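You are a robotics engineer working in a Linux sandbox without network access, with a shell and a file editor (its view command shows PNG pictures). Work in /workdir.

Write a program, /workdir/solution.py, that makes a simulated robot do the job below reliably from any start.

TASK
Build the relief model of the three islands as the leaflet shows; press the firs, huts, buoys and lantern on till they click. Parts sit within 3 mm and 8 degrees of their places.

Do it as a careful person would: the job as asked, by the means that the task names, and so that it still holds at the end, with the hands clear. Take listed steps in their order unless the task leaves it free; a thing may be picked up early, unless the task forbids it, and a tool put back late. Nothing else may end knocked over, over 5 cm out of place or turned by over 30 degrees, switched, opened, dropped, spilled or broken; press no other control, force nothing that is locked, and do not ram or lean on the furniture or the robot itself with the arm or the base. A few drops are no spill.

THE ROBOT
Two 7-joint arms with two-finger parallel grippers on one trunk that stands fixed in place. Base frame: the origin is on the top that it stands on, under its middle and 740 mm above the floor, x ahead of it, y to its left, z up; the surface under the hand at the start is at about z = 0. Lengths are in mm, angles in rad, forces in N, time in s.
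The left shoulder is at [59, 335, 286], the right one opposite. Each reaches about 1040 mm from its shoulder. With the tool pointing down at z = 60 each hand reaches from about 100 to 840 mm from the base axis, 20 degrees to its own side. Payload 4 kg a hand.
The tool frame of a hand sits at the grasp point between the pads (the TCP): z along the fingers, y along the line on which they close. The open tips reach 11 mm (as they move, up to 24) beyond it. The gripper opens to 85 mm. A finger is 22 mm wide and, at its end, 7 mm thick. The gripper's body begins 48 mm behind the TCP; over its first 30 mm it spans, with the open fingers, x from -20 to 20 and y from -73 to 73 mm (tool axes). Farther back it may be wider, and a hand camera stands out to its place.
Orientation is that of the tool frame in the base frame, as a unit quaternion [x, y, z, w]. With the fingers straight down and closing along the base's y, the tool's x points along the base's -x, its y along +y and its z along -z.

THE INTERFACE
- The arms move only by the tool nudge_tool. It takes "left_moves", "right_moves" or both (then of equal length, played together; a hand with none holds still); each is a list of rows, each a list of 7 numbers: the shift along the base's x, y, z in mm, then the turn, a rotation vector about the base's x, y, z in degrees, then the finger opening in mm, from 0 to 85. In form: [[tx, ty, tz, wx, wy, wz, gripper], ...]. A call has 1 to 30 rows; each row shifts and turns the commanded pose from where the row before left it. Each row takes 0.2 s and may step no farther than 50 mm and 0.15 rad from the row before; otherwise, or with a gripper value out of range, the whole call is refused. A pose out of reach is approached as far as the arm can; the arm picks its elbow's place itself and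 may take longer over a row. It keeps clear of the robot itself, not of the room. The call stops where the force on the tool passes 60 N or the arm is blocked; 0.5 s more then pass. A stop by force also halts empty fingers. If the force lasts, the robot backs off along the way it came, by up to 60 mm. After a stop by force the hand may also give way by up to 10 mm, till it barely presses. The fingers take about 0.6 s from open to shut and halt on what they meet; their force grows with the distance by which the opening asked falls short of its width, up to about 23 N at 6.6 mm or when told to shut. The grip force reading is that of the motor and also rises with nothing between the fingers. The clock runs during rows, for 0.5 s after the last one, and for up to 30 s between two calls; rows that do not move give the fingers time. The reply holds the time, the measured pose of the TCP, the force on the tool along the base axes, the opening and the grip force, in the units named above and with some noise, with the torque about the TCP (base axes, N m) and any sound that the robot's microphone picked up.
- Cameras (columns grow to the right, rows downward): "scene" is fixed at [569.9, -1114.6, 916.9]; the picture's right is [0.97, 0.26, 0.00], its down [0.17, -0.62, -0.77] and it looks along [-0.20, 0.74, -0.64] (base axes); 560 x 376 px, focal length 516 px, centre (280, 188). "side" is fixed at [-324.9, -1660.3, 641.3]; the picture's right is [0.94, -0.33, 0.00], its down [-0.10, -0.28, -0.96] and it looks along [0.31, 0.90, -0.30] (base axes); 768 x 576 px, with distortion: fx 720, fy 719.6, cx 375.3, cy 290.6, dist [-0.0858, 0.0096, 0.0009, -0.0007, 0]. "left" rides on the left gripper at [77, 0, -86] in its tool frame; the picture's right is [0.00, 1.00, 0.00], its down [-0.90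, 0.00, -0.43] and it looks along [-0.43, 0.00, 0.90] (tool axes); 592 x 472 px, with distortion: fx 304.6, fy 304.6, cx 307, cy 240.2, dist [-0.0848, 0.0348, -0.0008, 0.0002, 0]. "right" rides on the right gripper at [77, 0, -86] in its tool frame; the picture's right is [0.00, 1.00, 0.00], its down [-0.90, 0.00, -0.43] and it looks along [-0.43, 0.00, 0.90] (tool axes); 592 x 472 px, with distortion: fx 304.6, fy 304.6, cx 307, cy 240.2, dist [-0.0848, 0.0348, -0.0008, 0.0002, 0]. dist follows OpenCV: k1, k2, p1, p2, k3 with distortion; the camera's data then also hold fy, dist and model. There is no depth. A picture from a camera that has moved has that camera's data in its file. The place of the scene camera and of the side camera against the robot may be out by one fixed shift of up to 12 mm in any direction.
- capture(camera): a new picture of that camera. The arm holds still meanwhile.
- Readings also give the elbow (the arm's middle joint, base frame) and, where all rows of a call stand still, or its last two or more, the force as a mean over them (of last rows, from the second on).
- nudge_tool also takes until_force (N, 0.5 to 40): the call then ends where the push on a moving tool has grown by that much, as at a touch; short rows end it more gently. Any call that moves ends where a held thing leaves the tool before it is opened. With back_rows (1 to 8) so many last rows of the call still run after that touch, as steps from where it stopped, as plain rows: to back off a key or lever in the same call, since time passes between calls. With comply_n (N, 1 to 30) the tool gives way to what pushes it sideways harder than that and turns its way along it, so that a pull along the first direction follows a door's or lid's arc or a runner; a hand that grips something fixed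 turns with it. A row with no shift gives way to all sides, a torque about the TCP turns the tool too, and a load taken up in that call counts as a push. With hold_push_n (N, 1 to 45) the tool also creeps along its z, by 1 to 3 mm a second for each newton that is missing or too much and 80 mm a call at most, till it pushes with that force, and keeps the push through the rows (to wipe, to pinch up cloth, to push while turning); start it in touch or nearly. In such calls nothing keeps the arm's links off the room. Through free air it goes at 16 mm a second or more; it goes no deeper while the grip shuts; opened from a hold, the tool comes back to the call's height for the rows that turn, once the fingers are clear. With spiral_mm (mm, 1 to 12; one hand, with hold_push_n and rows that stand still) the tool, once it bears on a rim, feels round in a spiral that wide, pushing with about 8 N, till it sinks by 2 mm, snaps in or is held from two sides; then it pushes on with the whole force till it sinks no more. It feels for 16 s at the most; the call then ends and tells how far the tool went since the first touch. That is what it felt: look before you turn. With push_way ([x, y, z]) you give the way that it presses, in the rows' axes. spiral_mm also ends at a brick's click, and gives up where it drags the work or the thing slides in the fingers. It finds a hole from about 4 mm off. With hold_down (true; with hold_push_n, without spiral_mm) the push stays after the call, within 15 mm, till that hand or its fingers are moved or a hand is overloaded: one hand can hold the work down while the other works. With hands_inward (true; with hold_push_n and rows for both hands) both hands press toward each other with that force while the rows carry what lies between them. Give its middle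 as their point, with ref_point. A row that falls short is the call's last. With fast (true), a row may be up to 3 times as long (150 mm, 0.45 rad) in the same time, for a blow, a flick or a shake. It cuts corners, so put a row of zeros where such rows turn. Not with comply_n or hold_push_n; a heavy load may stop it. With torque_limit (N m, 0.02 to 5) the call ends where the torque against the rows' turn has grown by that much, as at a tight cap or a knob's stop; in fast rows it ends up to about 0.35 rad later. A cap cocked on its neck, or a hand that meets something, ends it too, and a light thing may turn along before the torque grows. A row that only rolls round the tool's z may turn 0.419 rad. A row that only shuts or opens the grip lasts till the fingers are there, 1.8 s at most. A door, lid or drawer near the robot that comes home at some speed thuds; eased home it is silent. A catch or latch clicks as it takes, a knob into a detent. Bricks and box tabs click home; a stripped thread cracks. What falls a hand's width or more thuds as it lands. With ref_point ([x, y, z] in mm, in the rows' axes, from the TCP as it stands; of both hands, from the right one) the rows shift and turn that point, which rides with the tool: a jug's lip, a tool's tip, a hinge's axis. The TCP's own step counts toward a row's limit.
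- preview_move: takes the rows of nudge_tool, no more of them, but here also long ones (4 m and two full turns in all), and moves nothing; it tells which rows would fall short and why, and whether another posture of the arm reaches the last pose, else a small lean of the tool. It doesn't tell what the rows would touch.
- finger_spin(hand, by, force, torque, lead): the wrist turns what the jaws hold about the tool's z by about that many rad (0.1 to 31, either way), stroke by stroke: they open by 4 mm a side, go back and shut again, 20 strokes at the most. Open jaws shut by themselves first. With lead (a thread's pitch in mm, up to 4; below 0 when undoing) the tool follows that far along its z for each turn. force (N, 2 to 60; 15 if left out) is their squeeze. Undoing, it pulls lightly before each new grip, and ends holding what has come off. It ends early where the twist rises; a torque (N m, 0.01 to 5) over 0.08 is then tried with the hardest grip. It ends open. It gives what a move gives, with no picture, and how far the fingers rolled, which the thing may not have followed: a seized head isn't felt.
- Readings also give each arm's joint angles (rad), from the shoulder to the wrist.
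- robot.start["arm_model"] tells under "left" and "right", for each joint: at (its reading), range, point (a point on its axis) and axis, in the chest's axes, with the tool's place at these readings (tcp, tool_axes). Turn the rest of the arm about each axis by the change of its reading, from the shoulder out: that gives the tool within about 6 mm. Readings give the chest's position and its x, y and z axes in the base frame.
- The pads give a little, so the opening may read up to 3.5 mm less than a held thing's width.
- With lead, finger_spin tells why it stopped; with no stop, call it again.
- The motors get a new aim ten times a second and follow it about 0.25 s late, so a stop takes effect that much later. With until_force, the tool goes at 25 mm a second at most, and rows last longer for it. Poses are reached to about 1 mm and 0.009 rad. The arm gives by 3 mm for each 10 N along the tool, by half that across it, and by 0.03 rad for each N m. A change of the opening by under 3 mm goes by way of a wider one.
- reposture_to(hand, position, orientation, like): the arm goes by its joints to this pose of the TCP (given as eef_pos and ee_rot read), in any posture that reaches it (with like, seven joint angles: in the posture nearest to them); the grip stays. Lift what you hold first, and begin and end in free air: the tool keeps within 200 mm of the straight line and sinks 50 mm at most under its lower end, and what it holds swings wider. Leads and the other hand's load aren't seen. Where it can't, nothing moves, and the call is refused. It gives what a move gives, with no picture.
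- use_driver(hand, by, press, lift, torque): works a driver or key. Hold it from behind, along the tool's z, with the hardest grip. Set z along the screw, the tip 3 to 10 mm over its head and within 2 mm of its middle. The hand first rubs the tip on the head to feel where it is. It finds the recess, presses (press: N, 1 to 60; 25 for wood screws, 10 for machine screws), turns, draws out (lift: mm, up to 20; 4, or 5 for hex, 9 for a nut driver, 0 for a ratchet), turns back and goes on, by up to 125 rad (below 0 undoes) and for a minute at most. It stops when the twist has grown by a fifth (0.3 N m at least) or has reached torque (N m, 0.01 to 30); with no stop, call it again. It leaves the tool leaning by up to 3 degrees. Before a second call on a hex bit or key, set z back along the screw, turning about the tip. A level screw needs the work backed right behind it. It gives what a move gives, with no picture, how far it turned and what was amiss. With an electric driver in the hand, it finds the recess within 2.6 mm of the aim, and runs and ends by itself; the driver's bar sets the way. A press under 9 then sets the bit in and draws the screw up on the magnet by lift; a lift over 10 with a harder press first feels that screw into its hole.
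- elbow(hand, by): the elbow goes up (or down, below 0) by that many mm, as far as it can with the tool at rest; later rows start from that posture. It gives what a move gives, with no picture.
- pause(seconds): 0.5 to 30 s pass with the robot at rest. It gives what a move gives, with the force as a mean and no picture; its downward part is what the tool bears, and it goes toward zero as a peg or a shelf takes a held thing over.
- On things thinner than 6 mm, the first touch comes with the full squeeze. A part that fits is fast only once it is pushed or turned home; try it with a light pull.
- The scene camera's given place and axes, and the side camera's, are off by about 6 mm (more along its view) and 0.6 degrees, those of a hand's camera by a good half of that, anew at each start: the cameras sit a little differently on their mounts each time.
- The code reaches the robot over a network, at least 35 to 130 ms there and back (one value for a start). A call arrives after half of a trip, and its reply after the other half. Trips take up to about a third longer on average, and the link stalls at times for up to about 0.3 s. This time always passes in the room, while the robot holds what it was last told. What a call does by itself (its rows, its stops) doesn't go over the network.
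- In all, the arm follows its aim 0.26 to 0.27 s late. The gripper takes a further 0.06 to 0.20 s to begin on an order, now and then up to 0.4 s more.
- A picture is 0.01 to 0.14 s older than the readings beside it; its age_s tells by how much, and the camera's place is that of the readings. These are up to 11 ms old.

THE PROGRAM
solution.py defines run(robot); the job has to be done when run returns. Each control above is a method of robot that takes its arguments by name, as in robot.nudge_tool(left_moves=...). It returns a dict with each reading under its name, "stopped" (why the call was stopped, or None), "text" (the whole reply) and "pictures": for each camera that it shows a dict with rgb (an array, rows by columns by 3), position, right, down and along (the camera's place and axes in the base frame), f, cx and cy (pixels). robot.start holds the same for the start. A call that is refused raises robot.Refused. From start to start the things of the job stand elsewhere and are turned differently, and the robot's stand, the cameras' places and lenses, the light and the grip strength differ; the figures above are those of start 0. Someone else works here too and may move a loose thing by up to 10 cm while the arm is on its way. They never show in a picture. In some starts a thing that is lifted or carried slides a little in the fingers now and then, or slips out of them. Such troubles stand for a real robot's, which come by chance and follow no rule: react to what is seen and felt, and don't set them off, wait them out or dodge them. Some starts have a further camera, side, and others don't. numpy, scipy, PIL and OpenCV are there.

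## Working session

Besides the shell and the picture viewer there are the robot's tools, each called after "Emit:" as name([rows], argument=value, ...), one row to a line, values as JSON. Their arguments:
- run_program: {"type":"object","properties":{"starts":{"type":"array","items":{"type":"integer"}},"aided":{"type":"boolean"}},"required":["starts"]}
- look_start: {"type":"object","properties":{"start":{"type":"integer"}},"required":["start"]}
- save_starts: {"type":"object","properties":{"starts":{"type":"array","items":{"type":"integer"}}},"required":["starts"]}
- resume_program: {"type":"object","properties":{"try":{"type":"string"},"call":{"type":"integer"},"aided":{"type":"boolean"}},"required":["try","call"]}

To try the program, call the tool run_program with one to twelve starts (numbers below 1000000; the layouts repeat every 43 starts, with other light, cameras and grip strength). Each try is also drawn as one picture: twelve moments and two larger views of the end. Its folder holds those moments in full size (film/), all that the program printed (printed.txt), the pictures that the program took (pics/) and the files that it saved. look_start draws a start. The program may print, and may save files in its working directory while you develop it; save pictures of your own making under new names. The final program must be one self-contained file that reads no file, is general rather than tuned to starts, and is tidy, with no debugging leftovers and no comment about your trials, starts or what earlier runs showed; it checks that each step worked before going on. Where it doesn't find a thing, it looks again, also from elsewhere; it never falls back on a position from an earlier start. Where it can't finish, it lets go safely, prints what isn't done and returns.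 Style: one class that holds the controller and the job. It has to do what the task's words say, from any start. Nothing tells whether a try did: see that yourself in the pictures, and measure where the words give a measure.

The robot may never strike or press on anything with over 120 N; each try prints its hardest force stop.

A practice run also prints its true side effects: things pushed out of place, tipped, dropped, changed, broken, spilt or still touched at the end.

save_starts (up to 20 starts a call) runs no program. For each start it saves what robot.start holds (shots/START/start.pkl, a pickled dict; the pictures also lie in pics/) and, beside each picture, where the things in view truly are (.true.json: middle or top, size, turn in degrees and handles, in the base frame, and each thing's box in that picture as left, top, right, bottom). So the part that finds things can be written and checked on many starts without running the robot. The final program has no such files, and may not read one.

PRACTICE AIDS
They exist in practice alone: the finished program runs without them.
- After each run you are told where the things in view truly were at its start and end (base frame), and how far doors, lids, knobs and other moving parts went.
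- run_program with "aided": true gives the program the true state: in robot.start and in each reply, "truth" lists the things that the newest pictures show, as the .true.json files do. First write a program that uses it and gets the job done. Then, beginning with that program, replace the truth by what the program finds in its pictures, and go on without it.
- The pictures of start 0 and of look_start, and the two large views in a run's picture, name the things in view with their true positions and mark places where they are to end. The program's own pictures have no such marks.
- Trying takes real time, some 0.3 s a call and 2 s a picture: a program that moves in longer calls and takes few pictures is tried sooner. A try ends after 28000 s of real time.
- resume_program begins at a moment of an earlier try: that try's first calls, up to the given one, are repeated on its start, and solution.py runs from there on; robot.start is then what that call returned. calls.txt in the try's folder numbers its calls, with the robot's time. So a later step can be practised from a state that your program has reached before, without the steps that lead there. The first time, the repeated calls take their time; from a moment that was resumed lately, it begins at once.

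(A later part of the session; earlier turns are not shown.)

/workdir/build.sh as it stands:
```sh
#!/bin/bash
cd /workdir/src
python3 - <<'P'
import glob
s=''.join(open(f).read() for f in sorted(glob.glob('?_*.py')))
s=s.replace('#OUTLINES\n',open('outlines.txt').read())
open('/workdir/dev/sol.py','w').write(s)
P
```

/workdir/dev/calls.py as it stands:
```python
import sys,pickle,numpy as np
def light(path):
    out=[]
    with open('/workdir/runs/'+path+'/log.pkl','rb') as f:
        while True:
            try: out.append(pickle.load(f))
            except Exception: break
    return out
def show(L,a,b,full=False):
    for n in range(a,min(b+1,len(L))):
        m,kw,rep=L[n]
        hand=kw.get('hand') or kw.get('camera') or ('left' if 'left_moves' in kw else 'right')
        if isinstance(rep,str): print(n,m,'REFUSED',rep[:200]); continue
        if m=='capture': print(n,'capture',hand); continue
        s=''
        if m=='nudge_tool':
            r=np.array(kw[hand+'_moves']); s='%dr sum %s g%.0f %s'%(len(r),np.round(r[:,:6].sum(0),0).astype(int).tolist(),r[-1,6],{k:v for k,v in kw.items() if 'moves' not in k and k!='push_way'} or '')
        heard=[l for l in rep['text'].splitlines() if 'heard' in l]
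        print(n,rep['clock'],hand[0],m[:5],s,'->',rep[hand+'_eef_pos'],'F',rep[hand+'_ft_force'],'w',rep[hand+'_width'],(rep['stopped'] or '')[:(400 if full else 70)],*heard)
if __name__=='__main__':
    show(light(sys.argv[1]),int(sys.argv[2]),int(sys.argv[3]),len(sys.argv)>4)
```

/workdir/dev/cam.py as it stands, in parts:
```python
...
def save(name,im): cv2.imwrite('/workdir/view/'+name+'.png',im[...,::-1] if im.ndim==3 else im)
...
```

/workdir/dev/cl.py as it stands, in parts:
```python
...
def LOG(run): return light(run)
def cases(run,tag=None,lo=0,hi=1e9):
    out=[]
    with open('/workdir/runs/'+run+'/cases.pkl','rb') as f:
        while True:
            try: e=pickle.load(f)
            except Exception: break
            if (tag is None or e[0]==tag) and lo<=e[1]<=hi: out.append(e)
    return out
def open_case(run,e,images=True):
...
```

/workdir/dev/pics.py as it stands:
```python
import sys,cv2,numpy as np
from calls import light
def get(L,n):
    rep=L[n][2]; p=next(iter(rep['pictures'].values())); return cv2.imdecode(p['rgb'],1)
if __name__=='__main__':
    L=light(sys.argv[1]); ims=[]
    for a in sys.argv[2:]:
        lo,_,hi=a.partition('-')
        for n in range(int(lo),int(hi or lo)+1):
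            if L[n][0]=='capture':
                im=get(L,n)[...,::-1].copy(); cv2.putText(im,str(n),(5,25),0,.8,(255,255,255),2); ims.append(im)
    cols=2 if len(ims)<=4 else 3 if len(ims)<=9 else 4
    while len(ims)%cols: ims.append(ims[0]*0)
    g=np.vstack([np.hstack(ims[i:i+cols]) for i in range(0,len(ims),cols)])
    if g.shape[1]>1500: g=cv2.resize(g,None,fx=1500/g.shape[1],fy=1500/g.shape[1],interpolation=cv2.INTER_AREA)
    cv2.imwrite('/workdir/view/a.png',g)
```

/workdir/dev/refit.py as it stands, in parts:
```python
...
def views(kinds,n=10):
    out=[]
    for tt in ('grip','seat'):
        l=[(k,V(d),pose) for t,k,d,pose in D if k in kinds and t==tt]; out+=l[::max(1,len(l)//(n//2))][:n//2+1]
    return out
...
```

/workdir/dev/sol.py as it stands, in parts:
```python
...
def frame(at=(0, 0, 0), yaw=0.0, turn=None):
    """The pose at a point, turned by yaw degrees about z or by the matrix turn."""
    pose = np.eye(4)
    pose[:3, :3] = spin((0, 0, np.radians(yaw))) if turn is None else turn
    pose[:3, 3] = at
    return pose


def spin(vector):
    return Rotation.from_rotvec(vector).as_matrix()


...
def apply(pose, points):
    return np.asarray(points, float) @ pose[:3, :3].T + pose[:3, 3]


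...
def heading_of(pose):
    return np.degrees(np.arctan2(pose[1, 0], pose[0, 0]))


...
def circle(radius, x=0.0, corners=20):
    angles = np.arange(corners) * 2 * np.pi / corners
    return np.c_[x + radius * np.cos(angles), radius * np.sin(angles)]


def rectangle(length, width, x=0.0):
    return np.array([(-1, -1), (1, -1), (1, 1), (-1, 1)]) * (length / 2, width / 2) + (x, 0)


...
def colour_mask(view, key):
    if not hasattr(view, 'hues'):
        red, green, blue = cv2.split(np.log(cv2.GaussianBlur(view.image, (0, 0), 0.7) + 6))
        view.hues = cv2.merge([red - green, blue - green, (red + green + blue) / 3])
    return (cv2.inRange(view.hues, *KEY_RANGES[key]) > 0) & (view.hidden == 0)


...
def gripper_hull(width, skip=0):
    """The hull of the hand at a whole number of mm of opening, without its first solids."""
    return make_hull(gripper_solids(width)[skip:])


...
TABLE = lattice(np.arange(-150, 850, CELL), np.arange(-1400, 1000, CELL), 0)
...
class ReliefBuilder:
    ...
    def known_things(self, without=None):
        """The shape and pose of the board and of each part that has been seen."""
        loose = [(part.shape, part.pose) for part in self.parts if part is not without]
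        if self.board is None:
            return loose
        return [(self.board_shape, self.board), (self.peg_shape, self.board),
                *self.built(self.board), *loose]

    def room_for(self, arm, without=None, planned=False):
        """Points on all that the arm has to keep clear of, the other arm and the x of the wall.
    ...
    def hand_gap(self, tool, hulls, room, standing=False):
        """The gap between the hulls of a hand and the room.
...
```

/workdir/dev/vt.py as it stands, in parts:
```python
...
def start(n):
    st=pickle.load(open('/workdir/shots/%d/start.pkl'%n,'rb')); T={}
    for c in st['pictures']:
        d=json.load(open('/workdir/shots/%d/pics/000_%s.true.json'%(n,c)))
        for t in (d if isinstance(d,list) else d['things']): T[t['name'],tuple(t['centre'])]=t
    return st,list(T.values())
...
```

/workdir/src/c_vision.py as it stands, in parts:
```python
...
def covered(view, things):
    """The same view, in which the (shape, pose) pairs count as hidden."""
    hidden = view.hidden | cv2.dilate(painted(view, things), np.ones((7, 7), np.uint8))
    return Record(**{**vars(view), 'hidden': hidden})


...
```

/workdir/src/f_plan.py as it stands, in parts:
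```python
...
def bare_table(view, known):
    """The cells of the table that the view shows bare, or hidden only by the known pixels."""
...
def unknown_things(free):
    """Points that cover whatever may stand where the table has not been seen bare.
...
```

```bash
cd /workdir/dev; sed -n '/STEP oval meadow/,/STEP round meadow/p' ../runs/020_start23/trace.txt | cut -c1-170 | head -60; python3 calls.py 020_start23 128 200 | cut -c1-190
```

```text
    STEP oval meadow 405.90 141
    confirm 0.85 1.00 [-0.7  1.1 -0. ] 0.77
    plan right True 4.98 [14.2 -1.9 26.9] 15.00 15.00 [ 582.  -739.6    5.5] 0.95
    pick [0.2 0.3 0. ] -1.37
    grip 0.15 [ 0.2 -0.  -0.1] 0.32 [ 6.   0.9 -1. ] 22.13 -0.90
    SLID
Setback: the oval meadow sits badly in the fingers. 438.1 152
    put down 1.92 [389.9 -20.    0. ] 0.00 15.02
    confirm 0.03 1.00 [0.1 1.3 0. ] 0.50
Setback: the oval meadow is not where it was seen. 478.8 166
    examine [408.8   1.9  18. ] 0.33 1.00 [409.    2.3  21.3] 3.95
    examine [ 279.6 -377.1   18. ] 0.38 1.00 [ 290.2 -386.4   31.8] 172.97
    board 0.92 0.20 [-89.3  17.3] 6.30
Setback: the oval meadow was not found. 660.5 237
    examine [417.7   8.4  18. ] 0.46 1.00 [418.2   8.5  21. ] 2.93
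    confirm 0.76 1.00 [ 1.2  2.1 -0. ] 1.00
    plan right False 1.94 [ 1.   0.6 23.9] 0.00 2.93 [419.4  10.6  21. ] 1.00
Setback: the fingers met something beside the oval meadow. 724.4 253
    board 0.90 0.35 [ 1.3 -0.3] 0.06
    examine [416.1  12.1  18. ] 0.20 1.00 [418.9   5.4  23.7] 147.79
    examine [ 332.3 -260.4   18. ] 0.30 0.77 [ 277.4 -336.9   41.6] 32.55
    examine [426.5 -26.1  18. ] 0.03 1.00 [423.8 -96.3  38.2] 92.73
    examine [499.8  89.4  18. ] 0.07 1.00 [508.4  43.8  19. ] 44.46
    board 0.79 0.37 [ 26.8 -26.7] -9.62
    examine [ 557.8 -118.8   18. ] 0.29 1.00 [543.1 -55.5  16.5] 5.06
    board 0.89 0.41 [2.9 0.4] 0.02
Setback: the oval meadow was not found. 978.0 336
    STEP round meadow 978.00 336
128 378.8 r repos  -> [490.3, -412.6, 38.1] F [0.7, -0.1, -0.4] w 61.5 
129 381.3 r nudge 9r sum [0, 0, -15, 0, 0, 0] g61 {'until_force': 4} -> [490.2, -412.6, 23.8] F [0.4, 0.8, 0.5] w 61.5 
130 383.0 r nudge 2r sum [0, 0, 0, 0, 0, 0] g0  -> [489.9, -412.5, 23.8] F [0.4, -1.0, 0.3] w 44.6 
131 385.4 r nudge 9r sum [0, 0, 12, 0, 0, 0] g0 {'until_force': 10} -> [490.6, -412.2, 36.4] F [0.5, 0.4, -0.2] w 44.6 
132 390.8 r nudge 12r sum [-108, 23, 81, 0, 0, 10] g0  -> [382.7, -389.2, 116.9] F [0.0, -0.8, -0.3] w 44.6 
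133 capture right
134 392.0 r repos  -> [381.0, -388.6, 102.6] F [-0.5, -0.6, -0.2] w 44.6 
135 394.4 r nudge 9r sum [0, 0, -12, 0, 0, 0] g0 {'until_force': 3} -> [380.8, -388.3, 90.6] F [-0.9, -0.7, -1.0] w 44.6 
136 395.8 r nudge 4r sum [0, 0, -2, 0, 0, 0] g0  -> [381.0, -388.1, 88.9] F [0.3, 0.3, -0.4] w 44.6 
137 397.0 r nudge 2r sum [0, 0, 2, 0, 0, 0] g0  -> [381.0, -388.0, 91.0] F [-0.6, 0.2, -0.3] w 44.6 
138 400.5 r nudge 15r sum [0, 0, -42, 0, 0, 0] g0 {'until_force': 4} -> [381.4, -387.9, 52.9] F [-0.5, 1.5, 0.5] w 44.6 stopped in row 15 (right hand): the force on the tool changed by as mu
139 401.9 r nudge 2r sum [0, 0, 0, 0, 0, 0] g61  -> [381.4, -387.9, 52.8] F [0.0, 0.7, -0.4] w 60.8 
140 405.9 r nudge 17r sum [0, 0, 102, 0, 0, 0] g61  -> [380.4, -389.0, 155.4] F [0.2, -0.5, 0.5] w 60.8 
141 capture right
142 408.7 r nudge 2r sum [0, 0, 0, 0, 0, 0] g55  -> [380.5, -388.9, 155.1] F [-0.4, -1.0, 0.3] w 54.7 
143 411.4 r repos  -> [523.2, -524.6, 195.4] F [0.4, 0.6, 0.5] w 54.7 
144 414.3 r repos  -> [585.8, -726.9, 101.4] F [0.1, 0.2, 0.0] w 54.7 
145 capture right
146 415.8 r repos  -> [584.9, -725.9, 41.1] F [0.6, -0.6, -0.4] w 54.4 
147 418.2 r nudge 9r sum [0, 0, -15, 0, 0, 0] g55 {'until_force': 4} -> [585.4, -725.4, 27.1] F [0.0, -0.3, 0.0] w 54.8 
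148 419.4 r nudge 2r sum [0, 0, 0, 0, 0, 0] g0  -> [585.3, -725.3, 26.9] F [-0.8, -0.3, -0.5] w 37.4 
149 421.8 r nudge 9r sum [0, 0, 12, 0, 0, 0] g0 {'until_force': 10} -> [585.1, -725.6, 38.8] F [0.3, 0.1, 0.0] w 37.4 
150 434.7 r nudge 30r sum [-228, 304, 74, -11, 11, 138] g0  -> [356.3, -421.1, 113.1] F [0.0, 0.2, 0.1] w 36.8 
151 438.1 r nudge 14r sum [-79, 56, -15, 2, 6, 36] g0  -> [280.4, -366.6, 99.9] F [6.1, -4.3, 5.6] w 36.5 
152 capture right
153 441.1 r nudge 9r sum [0, 0, 12, 0, 0, 0] g0 {'until_force': 4} -> [278.5, -365.6, 109.3] F [-0.2, -0.1, 0.0] w 35.9 
154 453.1 r nudge 22r sum [110, 332, -61, 0, 0, 9] g0  -> [390.0, -32.5, 54.0] F [2.4, -3.6, 10.1] w 34.7 
155 454.1 r nudge 11r sum [0, 0, -25, 0, 0, 0] g0 {'until_force': 3} -> [390.1, -31.9, 53.9] F [-0.6, -0.6, 0.0] w 34.7 stopped in row 2 (right hand): the force on the tool changed by as muc
156 454.9 r nudge 1r sum [0, 0, 1, 0, 0, 0] g0  -> [390.2, -32.0, 54.7] F [0.0, -0.2, -0.3] w 34.7 
157 456.1 r nudge 2r sum [0, 0, 0, 0, 0, 0] g53  -> [390.3, -31.9, 54.7] F [0.2, 0.7, 0.3] w 53.4 
158 458.9 r nudge 11r sum [1, 3, 75, 0, 0, 0] g53  -> [390.7, -29.5, 129.3] F [0.4, -0.3, 0.8] w 53.4 
159 463.6 r repos  -> [422.3, -506.2, 235.2] F [0.8, 0.0, -0.2] w 53.4 
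160 466.8 r repos  -> [61.0, -681.1, 339.0] F [0.0, -0.1, 1.2] w 53.4 
161 468.0 l nudge 2r sum [0, 0, 0, 0, 0, 0] g56  -> [61.4, 681.7, 339.0] F [0.3, 0.1, 0.6] w 55.9 
162 469.6 l repos  -> [67.1, 682.1, 339.1] F [-0.6, -0.4, -0.6] w 55.9 
163 473.5 l repos  -> [429.7, 472.0, 286.1] F [0.5, -0.7, -0.8] w 55.9 
164 477.2 l repos  -> [357.0, 14.3, 227.6] F [-0.7, -0.3, 0.4] w 55.9 
165 478.8 l repos  -> [390.2, -20.0, 99.6] F [-0.1, 0.6, 0.1] w 55.9 
166 capture left
167 480.6 l nudge 2r sum [0, 0, 0, 0, 0, 0] g85  -> [390.3, -20.0, 100.1] F [0.0, 0.3, -0.3] w 85.3 
168 482.4 l repos  -> [390.0, -6.1, 228.2] F [-0.1, 0.6, 0.2] w 85.3 
169 capture left
170 484.6 l repos  -> [409.3, -12.9, 134.6] F [-0.6, -0.5, -0.7] w 85.3 
171 capture left
172 491.6 l repos  -> [421.9, 9.2, 134.9] F [0.4, -0.2, 0.8] w 85.3 
173 capture left
174 504.8 l repos  -> [396.5, 9.4, 135.3] F [-0.2, -0.8, 1.5] w 85.3 
175 capture left
176 517.4 l repos  -> [389.8, -6.1, 227.8] F [-1.0, -0.7, 0.0] w 85.3 
177 capture left
178 525.3 l repos  -> [378.1, -27.3, 227.4] F [0.3, 0.0, -0.4] w 85.3 
179 capture left
180 527.5 l repos  -> [287.6, -66.8, 228.5] F [-0.1, 0.1, 0.1] w 85.3 
181 capture left
182 530.7 l repos  -> [283.8, -341.4, 129.1] F [-0.8, 0.4, -0.8] w 85.3 
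183 capture left
184 535.0 l repos  -> [171.1, -3.2, 338.8] F [-0.2, -0.4, 0.5] w 85.3 
185 538.1 l repos  -> [395.2, 223.0, 338.9] F [1.8, 0.0, 0.1] w 85.3 
186 541.3 l repos  -> [344.3, 537.2, 338.9] F [0.3, 0.1, -0.1] w 85.3 
187 544.5 l repos  -> [61.3, 681.9, 339.0] F [0.2, 0.4, -0.6] w 85.3 
188 545.4 l repos  -> [61.7, 682.0, 338.8] F [0.6, 0.0, -0.2] w 85.3 
189 547.2 r nudge 2r sum [0, 0, 0, 0, 0, 0] g85  -> [61.3, -682.0, 338.9] F [-0.3, -0.2, 0.2] w 85.5 
190 552.1 r repos  -> [251.6, -562.9, 222.7] F [0.6, 0.5, -1.1] w 85.5 
191 556.7 r repos  -> [267.3, -369.7, 134.7] F [-0.5, -1.0, 0.1] w 85.5 
192 capture right
193 569.8 r repos  -> [279.6, -391.4, 134.5] F [0.1, 0.5, -0.6] w 85.5 
194 capture right
195 579.8 r repos  -> [539.7, -45.2, 227.2] F [0.9, 0.4, -0.3] w 85.5 
196 capture right
197 583.2 r repos  -> [300.1, 193.9, 227.9] F [-0.1, 0.3, -0.2] w 85.5 
198 capture right
199 585.8 r repos  -> [499.5, 150.3, 222.1] F [-0.1, -0.4, -0.7] w 85.5 
200 capture right
```

```bash
cd /workdir/dev; python3 pics.py 020_start23 141-200; ls ../runs/020_start23 ../runs/020_start23/film
```

```text
../runs/020_start23:
calls.txt
cases.pkl
film
film.png
log.pkl
pics
printed.txt
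sol_used.py
solution.py
trace.txt

../runs/020_start23/film:
00_0s.png
01_74s.png
02_148s.png
03_370s.png
04_580s.png
05_1021s.png
06_1280s.png
07_1765s.png
08_2219s.png
09_3059s.png
10_3587s.png
11_3993s.png
```

View /workdir/view/a.png

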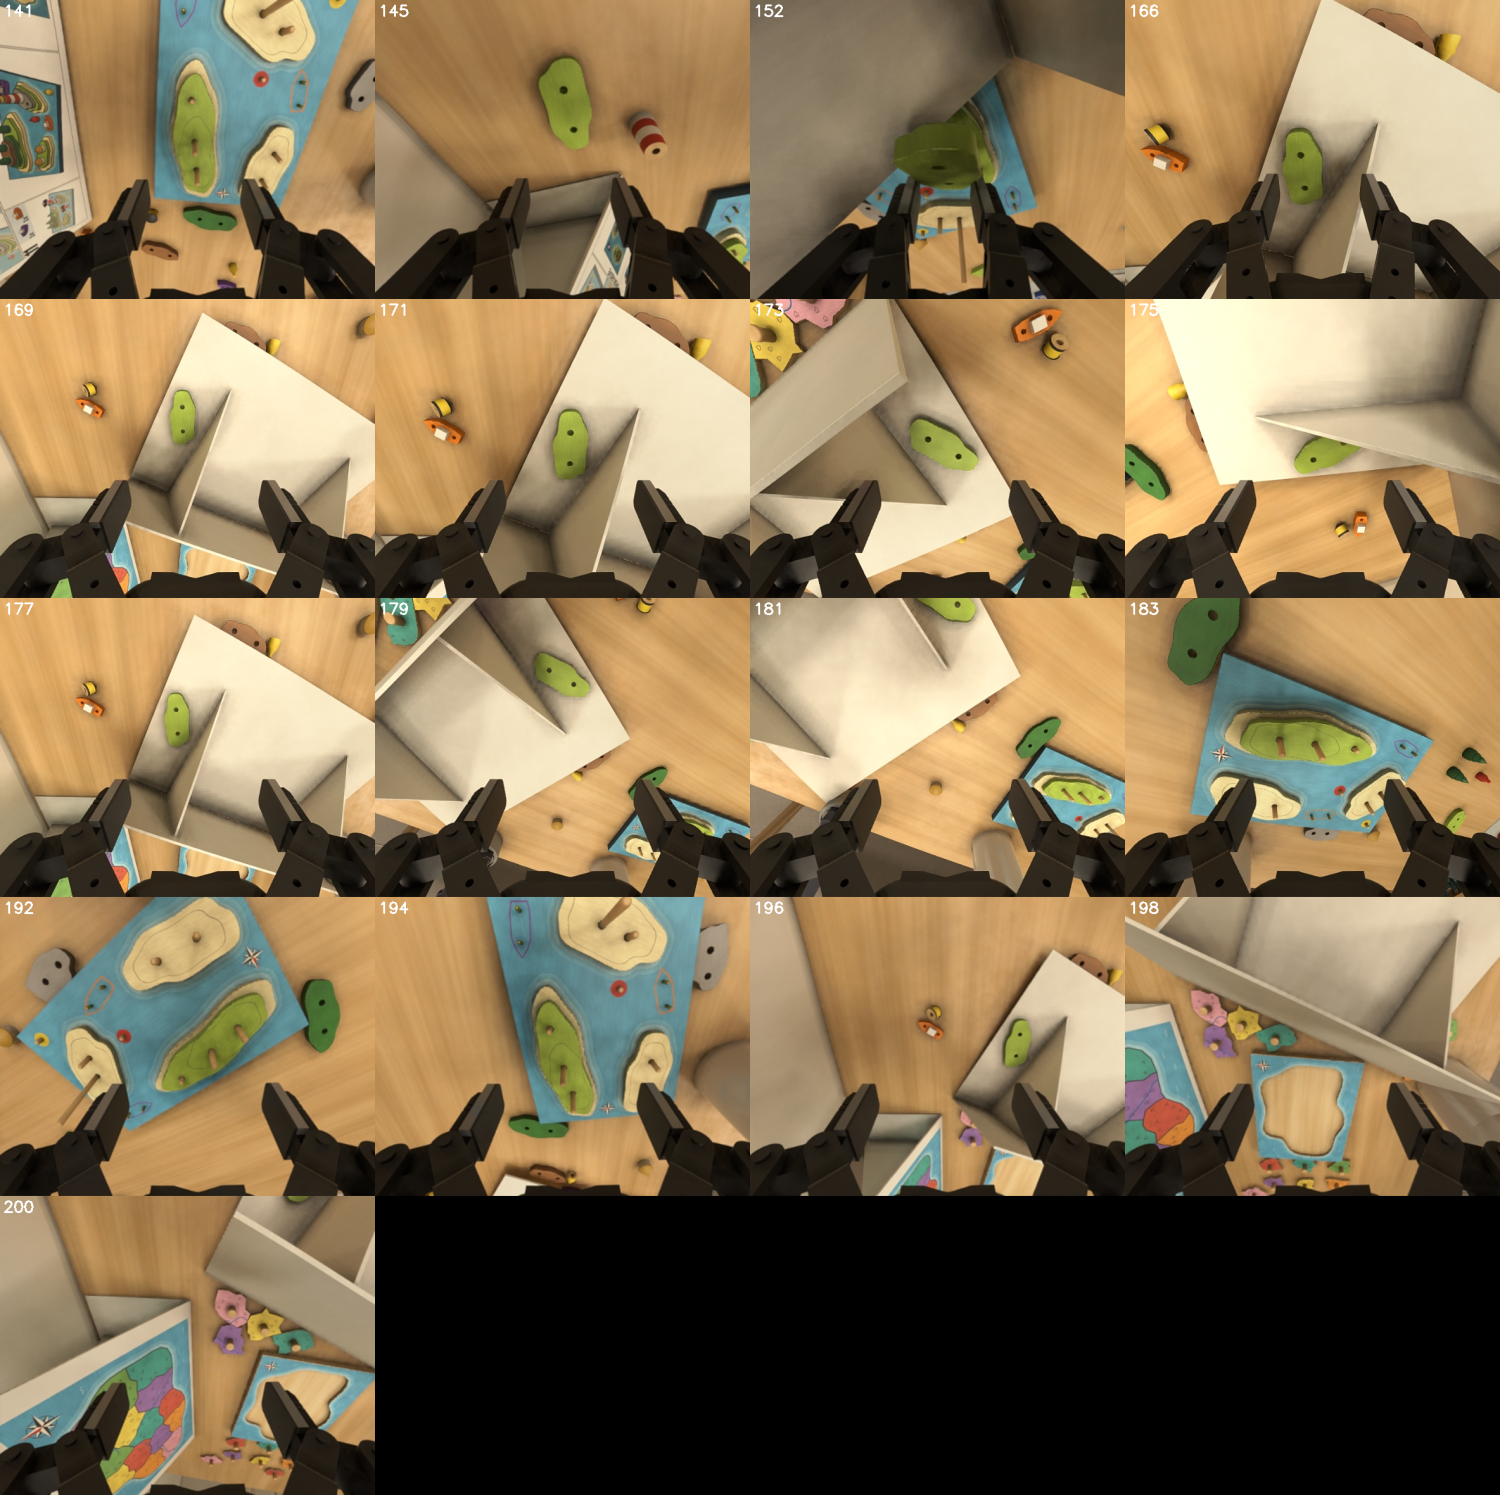

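```bash
cd /workdir/dev; ./../build.sh; cat > w3.py <<'E'
from cl import *
run='020_start23'
b,d=open_case(run,cases(run,'confirm',145,145)[0])
st,T=start(23)
for x in T: print({k:x[k] for k in x if k!='box'})
L=LOG(run)
u=unknown_things(b.bare)
S=1.4
img=np.full((int(1300*S),int(900*S),3),255,np.uint8)
def px(p): return (int((p[0]+50)*S),int((100-p[1])*S))
for i,j in zip(*np.nonzero(~b.bare)):
    p=TABLE[i,j]; cv2.rectangle(img,px(p+(-2,2,0)),px(p+(2,-2,0)),(200,200,200),-1)
for p in u[np.argsort(u[:,2])]:
    if p[2]>31: cv2.circle(img,px(p),2,(int(255-p[2]*.8),0,int(p[2]*.8)),-1)
arm=b.arms[0]; pose=frame(L[149][2]['right_eef_pos'],turn=Rotation.from_quat(L[149][2]['right_ee_rot']).as_matrix())
room=b.room_for(arm,d.part)
for n in (150,151):
    for i,r in enumerate(L[n][1]['right_moves']):
        pose=frame(pose[:3,3]+r[:3],turn=spin(np.radians(r[3:6]))@pose[:3,:3])
        cv2.circle(img,px(pose[:3,3]),3,(0,160,0),-1)
        if i%4==0:
            h=cv2.convexHull(np.array([px(p) for p in apply(pose,gripper_hull(37).corners) if p[2]<260])); cv2.polylines(img,[h],True,(0,120,0),1)
        print(n,i,pose[:3,3].round(),round(heading_of(pose)),round(b.hand_gap(pose,[gripper_hull(37)],room)))
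save('a',img[int(250*S):int(1000*S),int(200*S):])
E
python3 w3.py
```

```text
{'name': 'blue sea board', 'centre': [332.0, -420.0, 52.0], 'size': [280.0, 190.0, 104.0], 'yaw': -90.0, 'tilt': 0, 'foot_top_z': [0.0, 104.0]}
{'name': 'long sand layer', 'centre': [136.0, -676.0, 6.0], 'size': [172.0, 56.0, 11.0], 'yaw': -176.0, 'tilt': 0, 'foot_top_z': [0.0, 11.0]}
{'name': 'long meadow layer', 'centre': [489.0, -407.0, 6.0], 'size': [144.0, 47.0, 11.0], 'yaw': -90.0, 'tilt': 0, 'foot_top_z': [0.0, 11.0]}
{'name': 'long forest layer', 'centre': [305.0, -193.0, 6.0], 'size': [91.0, 39.0, 11.0], 'yaw': -15.0, 'tilt': 0, 'foot_top_z': [0.0, 11.0]}
{'name': 'long hilltop layer', 'centre': [415.0, -149.0, 6.0], 'size': [71.0, 30.0, 11.0], 'yaw': 159.0, 'tilt': 0, 'foot_top_z': [0.0, 11.0]}
{'name': 'round sand layer', 'centre': [176.0, -263.0, 6.0], 'size': [100.0, 56.0, 11.0], 'yaw': -69.0, 'tilt': 0, 'foot_top_z': [0.0, 11.0]}
{'name': 'round meadow layer', 'centre': [230.0, -781.0, 6.0], 'size': [80.0, 47.0, 11.0], 'yaw': -150.0, 'tilt': 0, 'foot_top_z': [0.0, 11.0]}
{'name': 'round rock layer', 'centre': [178.0, -465.0, 6.0], 'size': [62.0, 38.0, 11.0], 'yaw': -105.0, 'tilt': 0, 'foot_top_z': [0.0, 11.0]}
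{'name': 'oval sand layer', 'centre': [484.0, -260.0, 6.0], 'size': [112.0, 52.0, 11.0], 'yaw': -91.0, 'tilt': 0, 'foot_top_z': [0.0, 11.0]}
{'name': 'oval meadow layer', 'centre': [582.0, -740.0, 6.0], 'size': [87.0, 39.0, 11.0], 'yaw': 86.0, 'tilt': 0, 'foot_top_z': [0.0, 11.0]}
{'name': 'lighthouse tower', 'centre': [519.0, -702.0, 22.0], 'size': [26.0, 26.0, 44.0], 'yaw': -111.0, 'tilt': 0, 'foot_top_z': [0.0, 44.0]}
{'name': 'orange model boat', 'centre': [546.0, -160.0, 10.0], 'size': [46.0, 18.0, 20.0], 'yaw': 90.0, 'tilt': 0, 'foot_top_z': [0.0, 20.0]}
{'name': 'purple model boat', 'centre': [275.0, -48.0, 10.0], 'size': [46.0, 18.0, 20.0], 'yaw': -25.0, 'tilt': 0, 'foot_top_z': [0.0, 20.0]}
{'name': 'model fir', 'centre': [368.0, -643.0, 19.0], 'size': [21.0, 21.0, 38.0], 'yaw': 94.0, 'tilt': 0, 'foot_top_z': [0.0, 38.0]}
{'name': 'model fir', 'centre': [159.0, -23.0, 19.0], 'size': [21.0, 21.0, 38.0], 'yaw': 4.0, 'tilt': 0, 'foot_top_z': [0.0, 38.0]}
{'name': 'model fir', 'centre': [327.0, -644.0, 19.0], 'size': [21.0, 21.0, 38.0], 'yaw': 49.0, 'tilt': 0, 'foot_top_z': [0.0, 38.0]}
150 0 [ 585. -726.   44.] -107 19
150 1 [ 585. -726.   44.] -107 19
150 2 [ 582. -712.   50.] -101 21
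150 3 [ 578. -698.   55.] -96 17
150 4 [ 573. -685.   55.] -90 13
150 5 [ 568. -671.   55.] -85 12
150 6 [ 561. -658.   55.] -79 14
150 7 [ 553. -645.   55.] -74 18
150 8 [ 545. -631.   47.] -68 17
150 9 [ 537. -618.   47.] -63 19
150 10 [ 527. -605.   47.] -57 20
150 11 [ 518. -592.   48.] -51 19
150 12 [ 507. -579.   48.] -45 22
150 13 [ 497. -566.   48.] -40 21
150 14 [ 486. -554.   48.] -34 21
150 15 [ 475. -541.   64.] -28 30
150 16 [ 464. -528.   71.] -22 30
150 17 [ 452. -516.   71.] -17 28
150 18 [ 441. -503.   78.] -11 31
150 19 [ 429. -491.   83.] -5 23
150 20 [ 417. -479.   93.] 1 27
150 21 [ 405. -467.   93.] 7 22
150 22 [ 399. -461.   93.] 10 17
150 23 [ 393. -455.   93.] 13 15
150 24 [ 387. -450.  102.] 16 24
150 25 [ 381. -444.  111.] 19 32
150 26 [ 375. -438.  111.] 22 25
150 27 [ 369. -433.  111.] 25 24
150 28 [ 363. -427.  112.] 28 29
150 29 [ 357. -422.  113.] 31 34
151 0 [ 350. -417.  113.] 34 36
151 1 [ 344. -411.  113.] 37 36
151 2 [ 338. -406.  113.] 41 37
151 3 [ 331. -401.  113.] 44 38
151 4 [ 325. -397.  113.] 47 38
151 5 [ 318. -392.  113.] 50 38
151 6 [ 312. -387.  113.] 53 36
151 7 [ 305. -383.  113.] 56 32
151 8 [ 298. -378.  111.] 59 34
151 9 [ 292. -374.  109.] 63 34
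151 10 [ 285. -370.  103.] 66 29
151 11 [ 278. -366.   98.] 69 25
151 12 [ 278. -366.   98.] 69 25
151 13 [ 278. -366.   98.] 69 25
```

View /workdir/view/a.png

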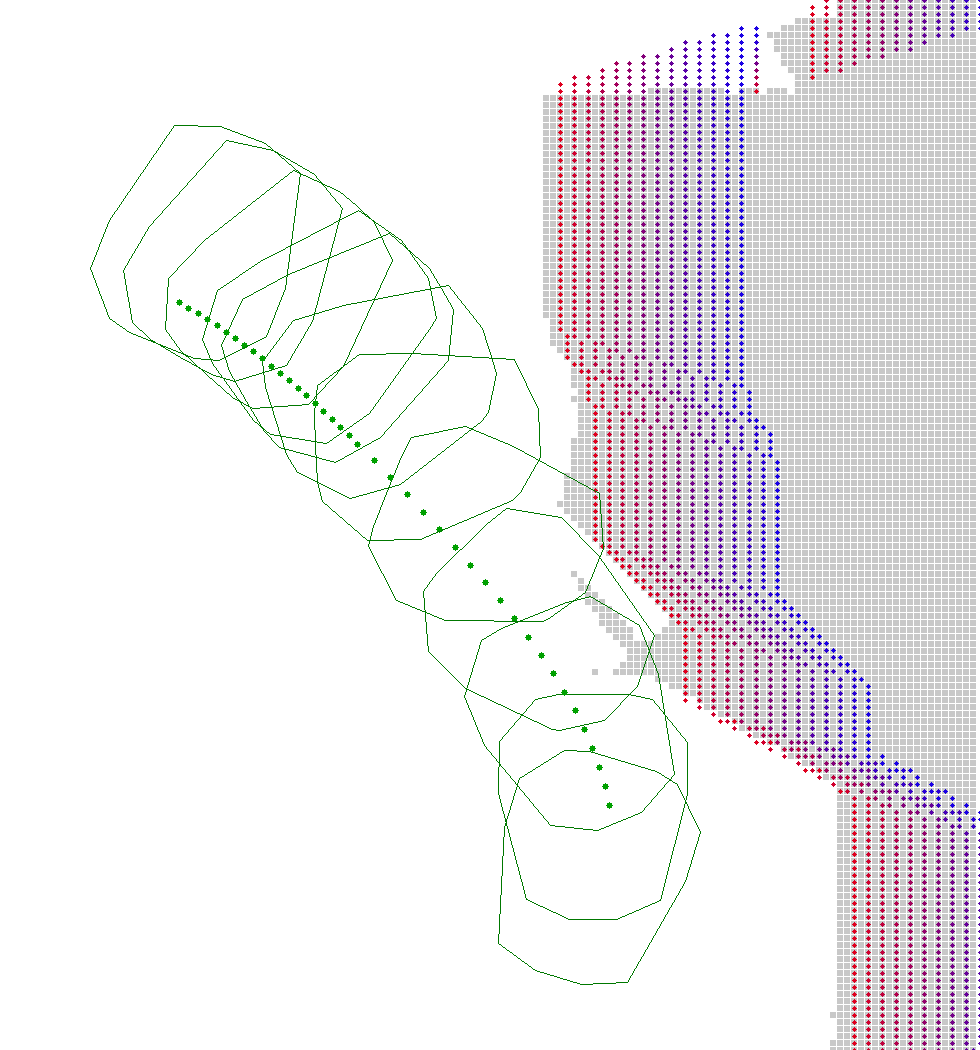

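```bash
cd /workdir/dev; sed -n 1,75p ../src/c_vision.py; cat > w4.py <<'E'
from cl import *
run='020_start23'
ims=[]
for e in cases(run,'stock',0,146):
    b,d=open_case(run,e); v=d.views[0]
    new=bare_table(v,covered(v,b.known_things()).hidden>v.hidden)
    R=(TABLE[...,0]>560)&(TABLE[...,0]<680)&(TABLE[...,1]>-610)&(TABLE[...,1]<-240)
    print(e[1],v.n,(new&R).sum(),(new&R&~b.bare).sum())
    if (new&R).sum()>5:
        im=np.clip(v.image,0,255).astype(np.uint8); m=colour_mask(v,'table'); im2=im.copy(); im2[m]=(0,255,0); ims+=[im,im2]
save('a',np.vstack([np.hstack(ims[i:i+2]) for i in range(0,min(len(ims),6),2)]))
E
python3 w4.py
```

```text
# ---------------------------------------------------------------- pictures

def table_gain(rgb):
    """The gains that give the table its usual colour, or None where too little of it shows."""
    logs = np.log(np.asarray(rgb, float)[::4, ::4].reshape(-1, 3) + 1)
    hues = logs - logs[:, [1]]
    table = PALETTE[INK['table']]
    centre = np.log(table / table[1])
    for width in (2.0, 1.4, 1.0, 1.0):
        near = (np.abs(hues - centre) < np.array([0.05, 1, 0.09]) * width).all(1)
        near &= logs[:, 0] > 4.5
        if near.mean() < 0.03:
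            return None
        centre = np.median(hues[near], 0)
    return table / np.exp(np.percentile(logs[near, 1], 70) + centre)


def make_view(picture, gain):
    """A picture with its colours balanced by the gains, and its camera."""
    image = (picture['rgb'] * gain).astype(np.float32)
    axes = np.array([picture['right'], picture['down'], picture['along']]).T
    return Record(image=image, hidden=np.zeros(image.shape[:2], np.uint8),
                  pose=frame(picture['position'], turn=Rotation.from_matrix(axes).as_matrix()),
                  focal=np.array([picture['f'], picture.get('fy', picture['f'])]),
                  centre=np.array([picture['cx'], picture['cy']]),
                  lens=np.array(picture.get('dist', np.zeros(5)), float))


def distort(view, x, y):
    k1, k2, p1, p2, k3 = view.lens
    r = x * x + y * y
    gain = 1 + r * (k1 + r * (k2 + r * k3))
    return (x * gain + 2 * p1 * x * y + p2 * (r + 2 * x * x),
            y * gain + p1 * (r + 2 * y * y) + 2 * p2 * x * y)


def project(view, points, camera=None):
    """The pixels of points of the base frame."""
    camera = view.pose if camera is None else camera
    local = (points - camera[:3, 3]) @ camera[:3, :3]
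    flat = local[..., :2] / np.maximum(local[..., 2:], 1e-3)
    flat = flat / np.maximum(np.linalg.norm(flat, axis=-1, keepdims=True) / 2, 1)
    return np.stack(distort(view, flat[..., 0], flat[..., 1]), -1) * view.focal + view.centre


def cast(view, pixels, z):
    """The points at height z that are seen at the pixels; NaN where there is none."""
    seen = (np.asarray(pixels, float) - view.centre) / view.focal
    flat = seen.copy()
    for _ in range(8):
        flat += seen - np.stack(distort(view, flat[..., 0], flat[..., 1]), -1)
    rays = np.insert(flat, 2, 1, axis=-1) @ view.pose[:3, :3].T
    drop = np.where(rays[..., 2:] < -0.05, rays[..., 2:], np.nan)
    return view.pose[:3, 3] + rays * (z - view.pose[2, 3]) / drop


def sample(image, pixels, how=cv2.INTER_LINEAR, beyond=0):
    """The image's values at an array of pixels with rows and columns."""
    return cv2.remap(image, np.asarray(pixels, np.float32), None, how, borderValue=(beyond,) * 4)


def is_hidden(mask, pixels):
    return sample(mask, pixels[None], cv2.INTER_NEAREST, 1)[0] > 0


def mismatch(rgb, colour, darkest=0.15):
    """How far colours are from a colour in any shade, in units of their usual scatter.

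    Shade may be neutral, or warm where the light comes off the table.
    """
    shade = (rgb * colour).sum(-1) / np.maximum((colour * colour).sum(-1), 1)
    expected = colour * np.clip(shade, darkest, 1.3)[..., None]
    warmer = expected * WARM_SHADE * np.clip(2.2 * (1 - shade), 0, 1)[..., None]
    along = ((rgb - expected) * warmer).sum(-1) / np.maximum((warmer * warmer).sum(-1), 1e-3)
10 4 0 0
10 6 0 0
10 8 0 0
10 10 0 0
12 12 0 0
14 14 0 0
16 16 0 0
18 18 0 0
20 20 0 0
23 23 0 0
26 26 0 0
53 47 0 0
53 49 0 0
53 51 0 0
53 53 0 0
56 56 0 0
84 84 101 101
94 94 0 0
97 97 2 1
109 109 0 0
127 127 0 0
145 145 0 0
```

View /workdir/view/a.png

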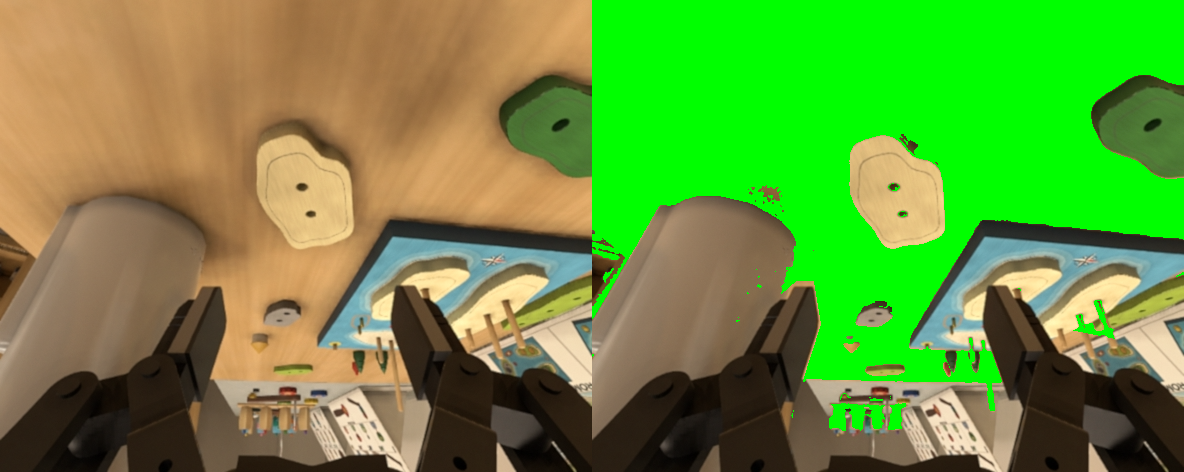

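```bash
cd /workdir/runs; for d in 020_*; do echo $d $(grep -a "setbacks;" $d/printed.txt | cut -c1-150) $(tail -1 $d/calls.txt | cut -c1-60); done; sed -n 75,239p ../src/c_vision.py
```

```text
020_start16 14 setbacks; Not done: round meadow, round rock, tower, lantern. real 1693 cpu 225 517 1278.0 s reposture_to
020_start17 5 setbacks; The model is built. real 1915 cpu 223 527 1330.7 s reposture_to
020_start18 1 setbacks; The model is built. real 1513 cpu 145 410 956.5 s reposture_to
020_start19 29 setbacks; Not done: round meadow, round rock, tower, lantern, yellow buoy. real 9198 cpu 6883 661 2897.2 s reposture_to
020_start20 1 setbacks; The model is built. real 1682 cpu 173 456 1108.5 s reposture_to
020_start21 0 setbacks; The model is built. real 1607 cpu 144 428 981.1 s reposture_to
020_start22 0 setbacks; The model is built. real 1454 cpu 139 392 914.1 s reposture_to
020_start23 30 setbacks; Not done: oval meadow, long forest, long hilltop, lantern, fir, fir, fir, hut, hut. real 4281 cpu 1093 1176 3992.7 s reposture_to
020_start24 2 setbacks; The model is built. real 1768 cpu 184 495 1152.8 s reposture_to
020_start26 7 setbacks; The model is built. real 1829 cpu 215 535 1276.8 s reposture_to
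020_start37 3 setbacks; The model is built. real 1893 cpu 220 507 1255.5 s reposture_to
020_start40 2 setbacks; The model is built. real 1969 cpu 246 529 1392.8 s reposture_to
    along = ((rgb - expected) * warmer).sum(-1) / np.maximum((warmer * warmer).sum(-1), 1e-3)
    expected = expected + warmer * np.clip(along, 0, 1)[..., None]
    purity = 1 - colour.min(-1) / np.maximum(colour.max(-1), 1)
    scatter = 4 + np.linalg.norm(expected, axis=-1) * (0.02 + 0.05 * purity ** 2)
    return np.linalg.norm(rgb - expected, axis=-1) / scatter


def likeness(rgb, inks):
    return np.where(inks == INK['any'], 1, 1 / (1 + (mismatch(rgb, PALETTE[inks]) / 2) ** 4))


def facing(view, shape, pose):
    eye = apply(inverse(pose), view.pose[:3, 3])
    return ((eye - shape.centres) * shape.normals).sum(1) > 0, eye


def paint(view, shape, pose, canvas):
    """Draws the shape with the numbers of its colours, plus one."""
    front, eye = facing(view, shape, pose)
    pixels = np.round(project(view, apply(pose, shape.vertices)) * 8).astype(np.int32)
    is_cap = np.diff(shape.starts) > 4
    order = np.lexsort((-np.linalg.norm(shape.centres - eye, axis=1), is_cap, shape.ranks))
    for face in order[front[order]]:
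        cv2.fillPoly(canvas, [pixels[shape.starts[face]:shape.starts[face + 1]]],
                     shape.inks[face] + 1, shift=3)
    return canvas


def painted(view, things):
    """A picture of the (shape, pose) pairs, each drawn over the ones before it."""
    canvas = np.zeros_like(view.hidden)
    for shape, pose in things:
        paint(view, shape, pose, canvas)
    return canvas


def covered(view, things):
    """The same view, in which the (shape, pose) pairs count as hidden."""
    hidden = view.hidden | cv2.dilate(painted(view, things), np.ones((7, 7), np.uint8))
    return Record(**{**vars(view), 'hidden': hidden})


def visible_edges(view, shape, pose, creases):
    """The edge samples that the camera should see, with their pixels and outward normals."""
    edges = shape.edges
    front, _ = facing(view, shape, pose)
    rim = front[edges.face] & ~front[edges.other]
    crease = front[edges.face] & front[edges.other] & edges.crease
    chosen = np.flatnonzero(rim | (crease & (creases | (edges.inner != edges.outer))))
    points = edges.points[chosen]
    pixels = project(view, apply(pose, points))
    along = unit(project(view, apply(pose, points + 0.1 * edges.tangents[chosen])) - pixels)
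    normals = np.c_[-along[:, 1], along[:, 0]]
    drawn, hidden = painted(view, [(shape, pose)]), view.hidden
    within, without = (sample(drawn, (pixels + side * normals)[None], cv2.INTER_NEAREST)[0]
                       for side in (-1.3, 1.8))
    inner = edges.inner[chosen]
    outer = np.where(rim[chosen], np.maximum(without.astype(int) - 1, 0), edges.outer[chosen])
    printed = (edges.face == edges.other)[chosen]
    keep = (within == inner + 1) & np.where(rim[chosen], outer != inner,
                                            printed | (without == outer + 1))
    count = (keep | is_hidden(np.zeros_like(hidden), pixels)).sum()
    keep &= ~is_hidden(hidden, pixels - 2 * normals) & ~is_hidden(hidden, pixels + 2 * normals)
    return Record(view=view, points=points[keep], pixels=pixels[keep], normals=normals[keep],
                  inner=inner[keep], outer=outer[keep], drawn=drawn,
                  share=keep.sum() / max(count, 1))


def trace_edges(edges, reach):
    """Looks along each edge's normal for the step in colour; adds where it is and how clear."""
    steps = np.arange(-reach - 2.5, reach + 2.6, 0.5)
    rgb = sample(edges.view.image, edges.pixels[:, None] + edges.normals[:, None] * steps[:, None],
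                 cv2.INTER_CUBIC)
    change = np.linalg.norm(rgb[:, 4:] - rgb[:, :-4], axis=2)[:, 2:-2]
    light = np.linalg.norm(rgb, axis=2)
    contrast = change / (np.maximum(light[:, 6:-2], light[:, 2:-6]) + 40)
    inner, outer = edges.inner[:, None], edges.outer[:, None]
    own = likeness(rgb, inner)
    beyond = np.where(outer == INK['any'], 1 - 0.5 * own[:, 8:], likeness(rgb[:, 8:], outer))
    clear = contrast ** 2 / (contrast ** 2 + 0.01) * (0.15 + 0.85 * own[:, :-8] * beyond)
    peak = (change[:, 1:-1] >= change[:, :-2]) & (change[:, 1:-1] >= change[:, 2:])
    clear = clear[:, 1:-1] * peak
    best = np.argmax(clear * np.exp(-0.5 * (steps[5:-5] / reach) ** 2), axis=1)
    rows = np.arange(len(best))
    before, at, after = (change[rows, best + k] for k in range(3))
    fine = 0.25 * (after - before) / np.maximum(2 * at - before - after, 1e-3)
    offsets = steps[5:-5][best] + np.clip(fine, -0.25, 0.25)
    edges.found = edges.pixels + edges.normals * offsets[:, None]
    edges.weights = np.minimum(clear[rows, best] / 0.25, 1)
    return edges


def edge_errors(edges, pose, camera=None):
    seen = project(edges.view, apply(pose, edges.points), camera)
    return ((seen - edges.found) * edges.normals).sum(1)


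def settle(errors, weights, start, spread, scale):
    """One robust Gauss-Newton step on errors(x) in pixels, with x expected within spread of 0."""
    base = errors(start)
    slope = np.array([errors(start + 0.01 * axis) - base for axis in np.eye(len(start))]).T / 0.01
    step = np.zeros(len(start))
    for width in (3 * scale, 2 * scale, scale, scale):
        trust = weights / (1 + ((base + slope @ step) / width) ** 2) ** 2 / max(scale, 0.7) ** 2
        step = -np.linalg.solve(slope.T * trust @ slope + np.diag(1 / spread ** 2),
                                slope.T * trust @ base + start / spread ** 2)
    return start + step


def fill_of(edges):
    """How well the picture has the colours that the shape should show between its edges."""
    drawn, view = edges.drawn, edges.view
    core = (cv2.erode(drawn, None) == cv2.dilate(drawn, None)) & (drawn > 1) & (view.hidden == 0)
    every = 1 + core.sum() // 3000
    return likeness(view.image[core][::every], drawn[core][::every] - 1).mean() if core.any() else 0


def fit(views, shape, pose, spread, reaches=(6, 4, 2.5, 2), axes=np.eye(3)):
    """Moves the shape from the pose onto its edges in the views and rates the match.

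    spread gives the expected errors of the pose along and about the axes, in mm and degrees.
    """
    def posed(x):
        return pivot @ twist(x) @ inverse(pivot) @ pose

    def errors(x):
        moved = posed(x)
        return np.concatenate([edge_errors(edges, moved) for edges in seen])

    pivot = frame(apply(pose, shape.middle), turn=axes)
    step, spread = np.zeros(6), np.array(spread, float)
    for reach in reaches:
        seen = [visible_edges(view, shape, posed(step), reach < 3) for view in views]
        seen = [trace_edges(edges, reach) for edges in seen if len(edges.points) >= 8]
        if not seen:
            return Record(shape=shape, pose=pose, middle=pivot[:3, 3], score=0.0, share=0.0)
        weights = np.concatenate([edges.weights for edges in seen])
        step = settle(errors, weights, step, spread, reach / 3)
    close = (weights / (1 + (errors(step) / 0.9) ** 4)).mean()
    return Record(shape=shape, pose=posed(step), middle=apply(posed(step), shape.middle),
                  score=close * np.mean([fill_of(edges) for edges in seen]), edges=seen[0],
                  share=sum(edges.share for edges in seen) / len(views))


def best_of(matches):
    return max(matches, key=lambda match: match.score)


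def solve_mount(sightings, board, mount):
    """Fits the board's pose and the camera's pose on the tool to the board's edges in some views.

    Returns both poses and the median error, in pixels, of the worst view.
    """
    def poses(x):
        return board @ frame((x[0], x[1], 0), x[2]), mount @ twist(x[3:])

    def errors(x):
        pose, camera = poses(x)
        return [edge_errors(edges, pose, edges.view.tool @ camera) for edges in sightings]

    weights = np.concatenate([edges.weights for edges in sightings])
    x, spread = np.zeros(9), np.array([20, 20, 5, 3, 3, 3, 0.5, 0.5, 0.5])
    for scale in (10, 4, 1.5, 0.7, 0.7):
        x = settle(lambda x: np.concatenate(errors(x)), weights, x, spread, scale)
    return (*poses(x), max(np.median(np.abs(error)) for error in errors(x)))
```

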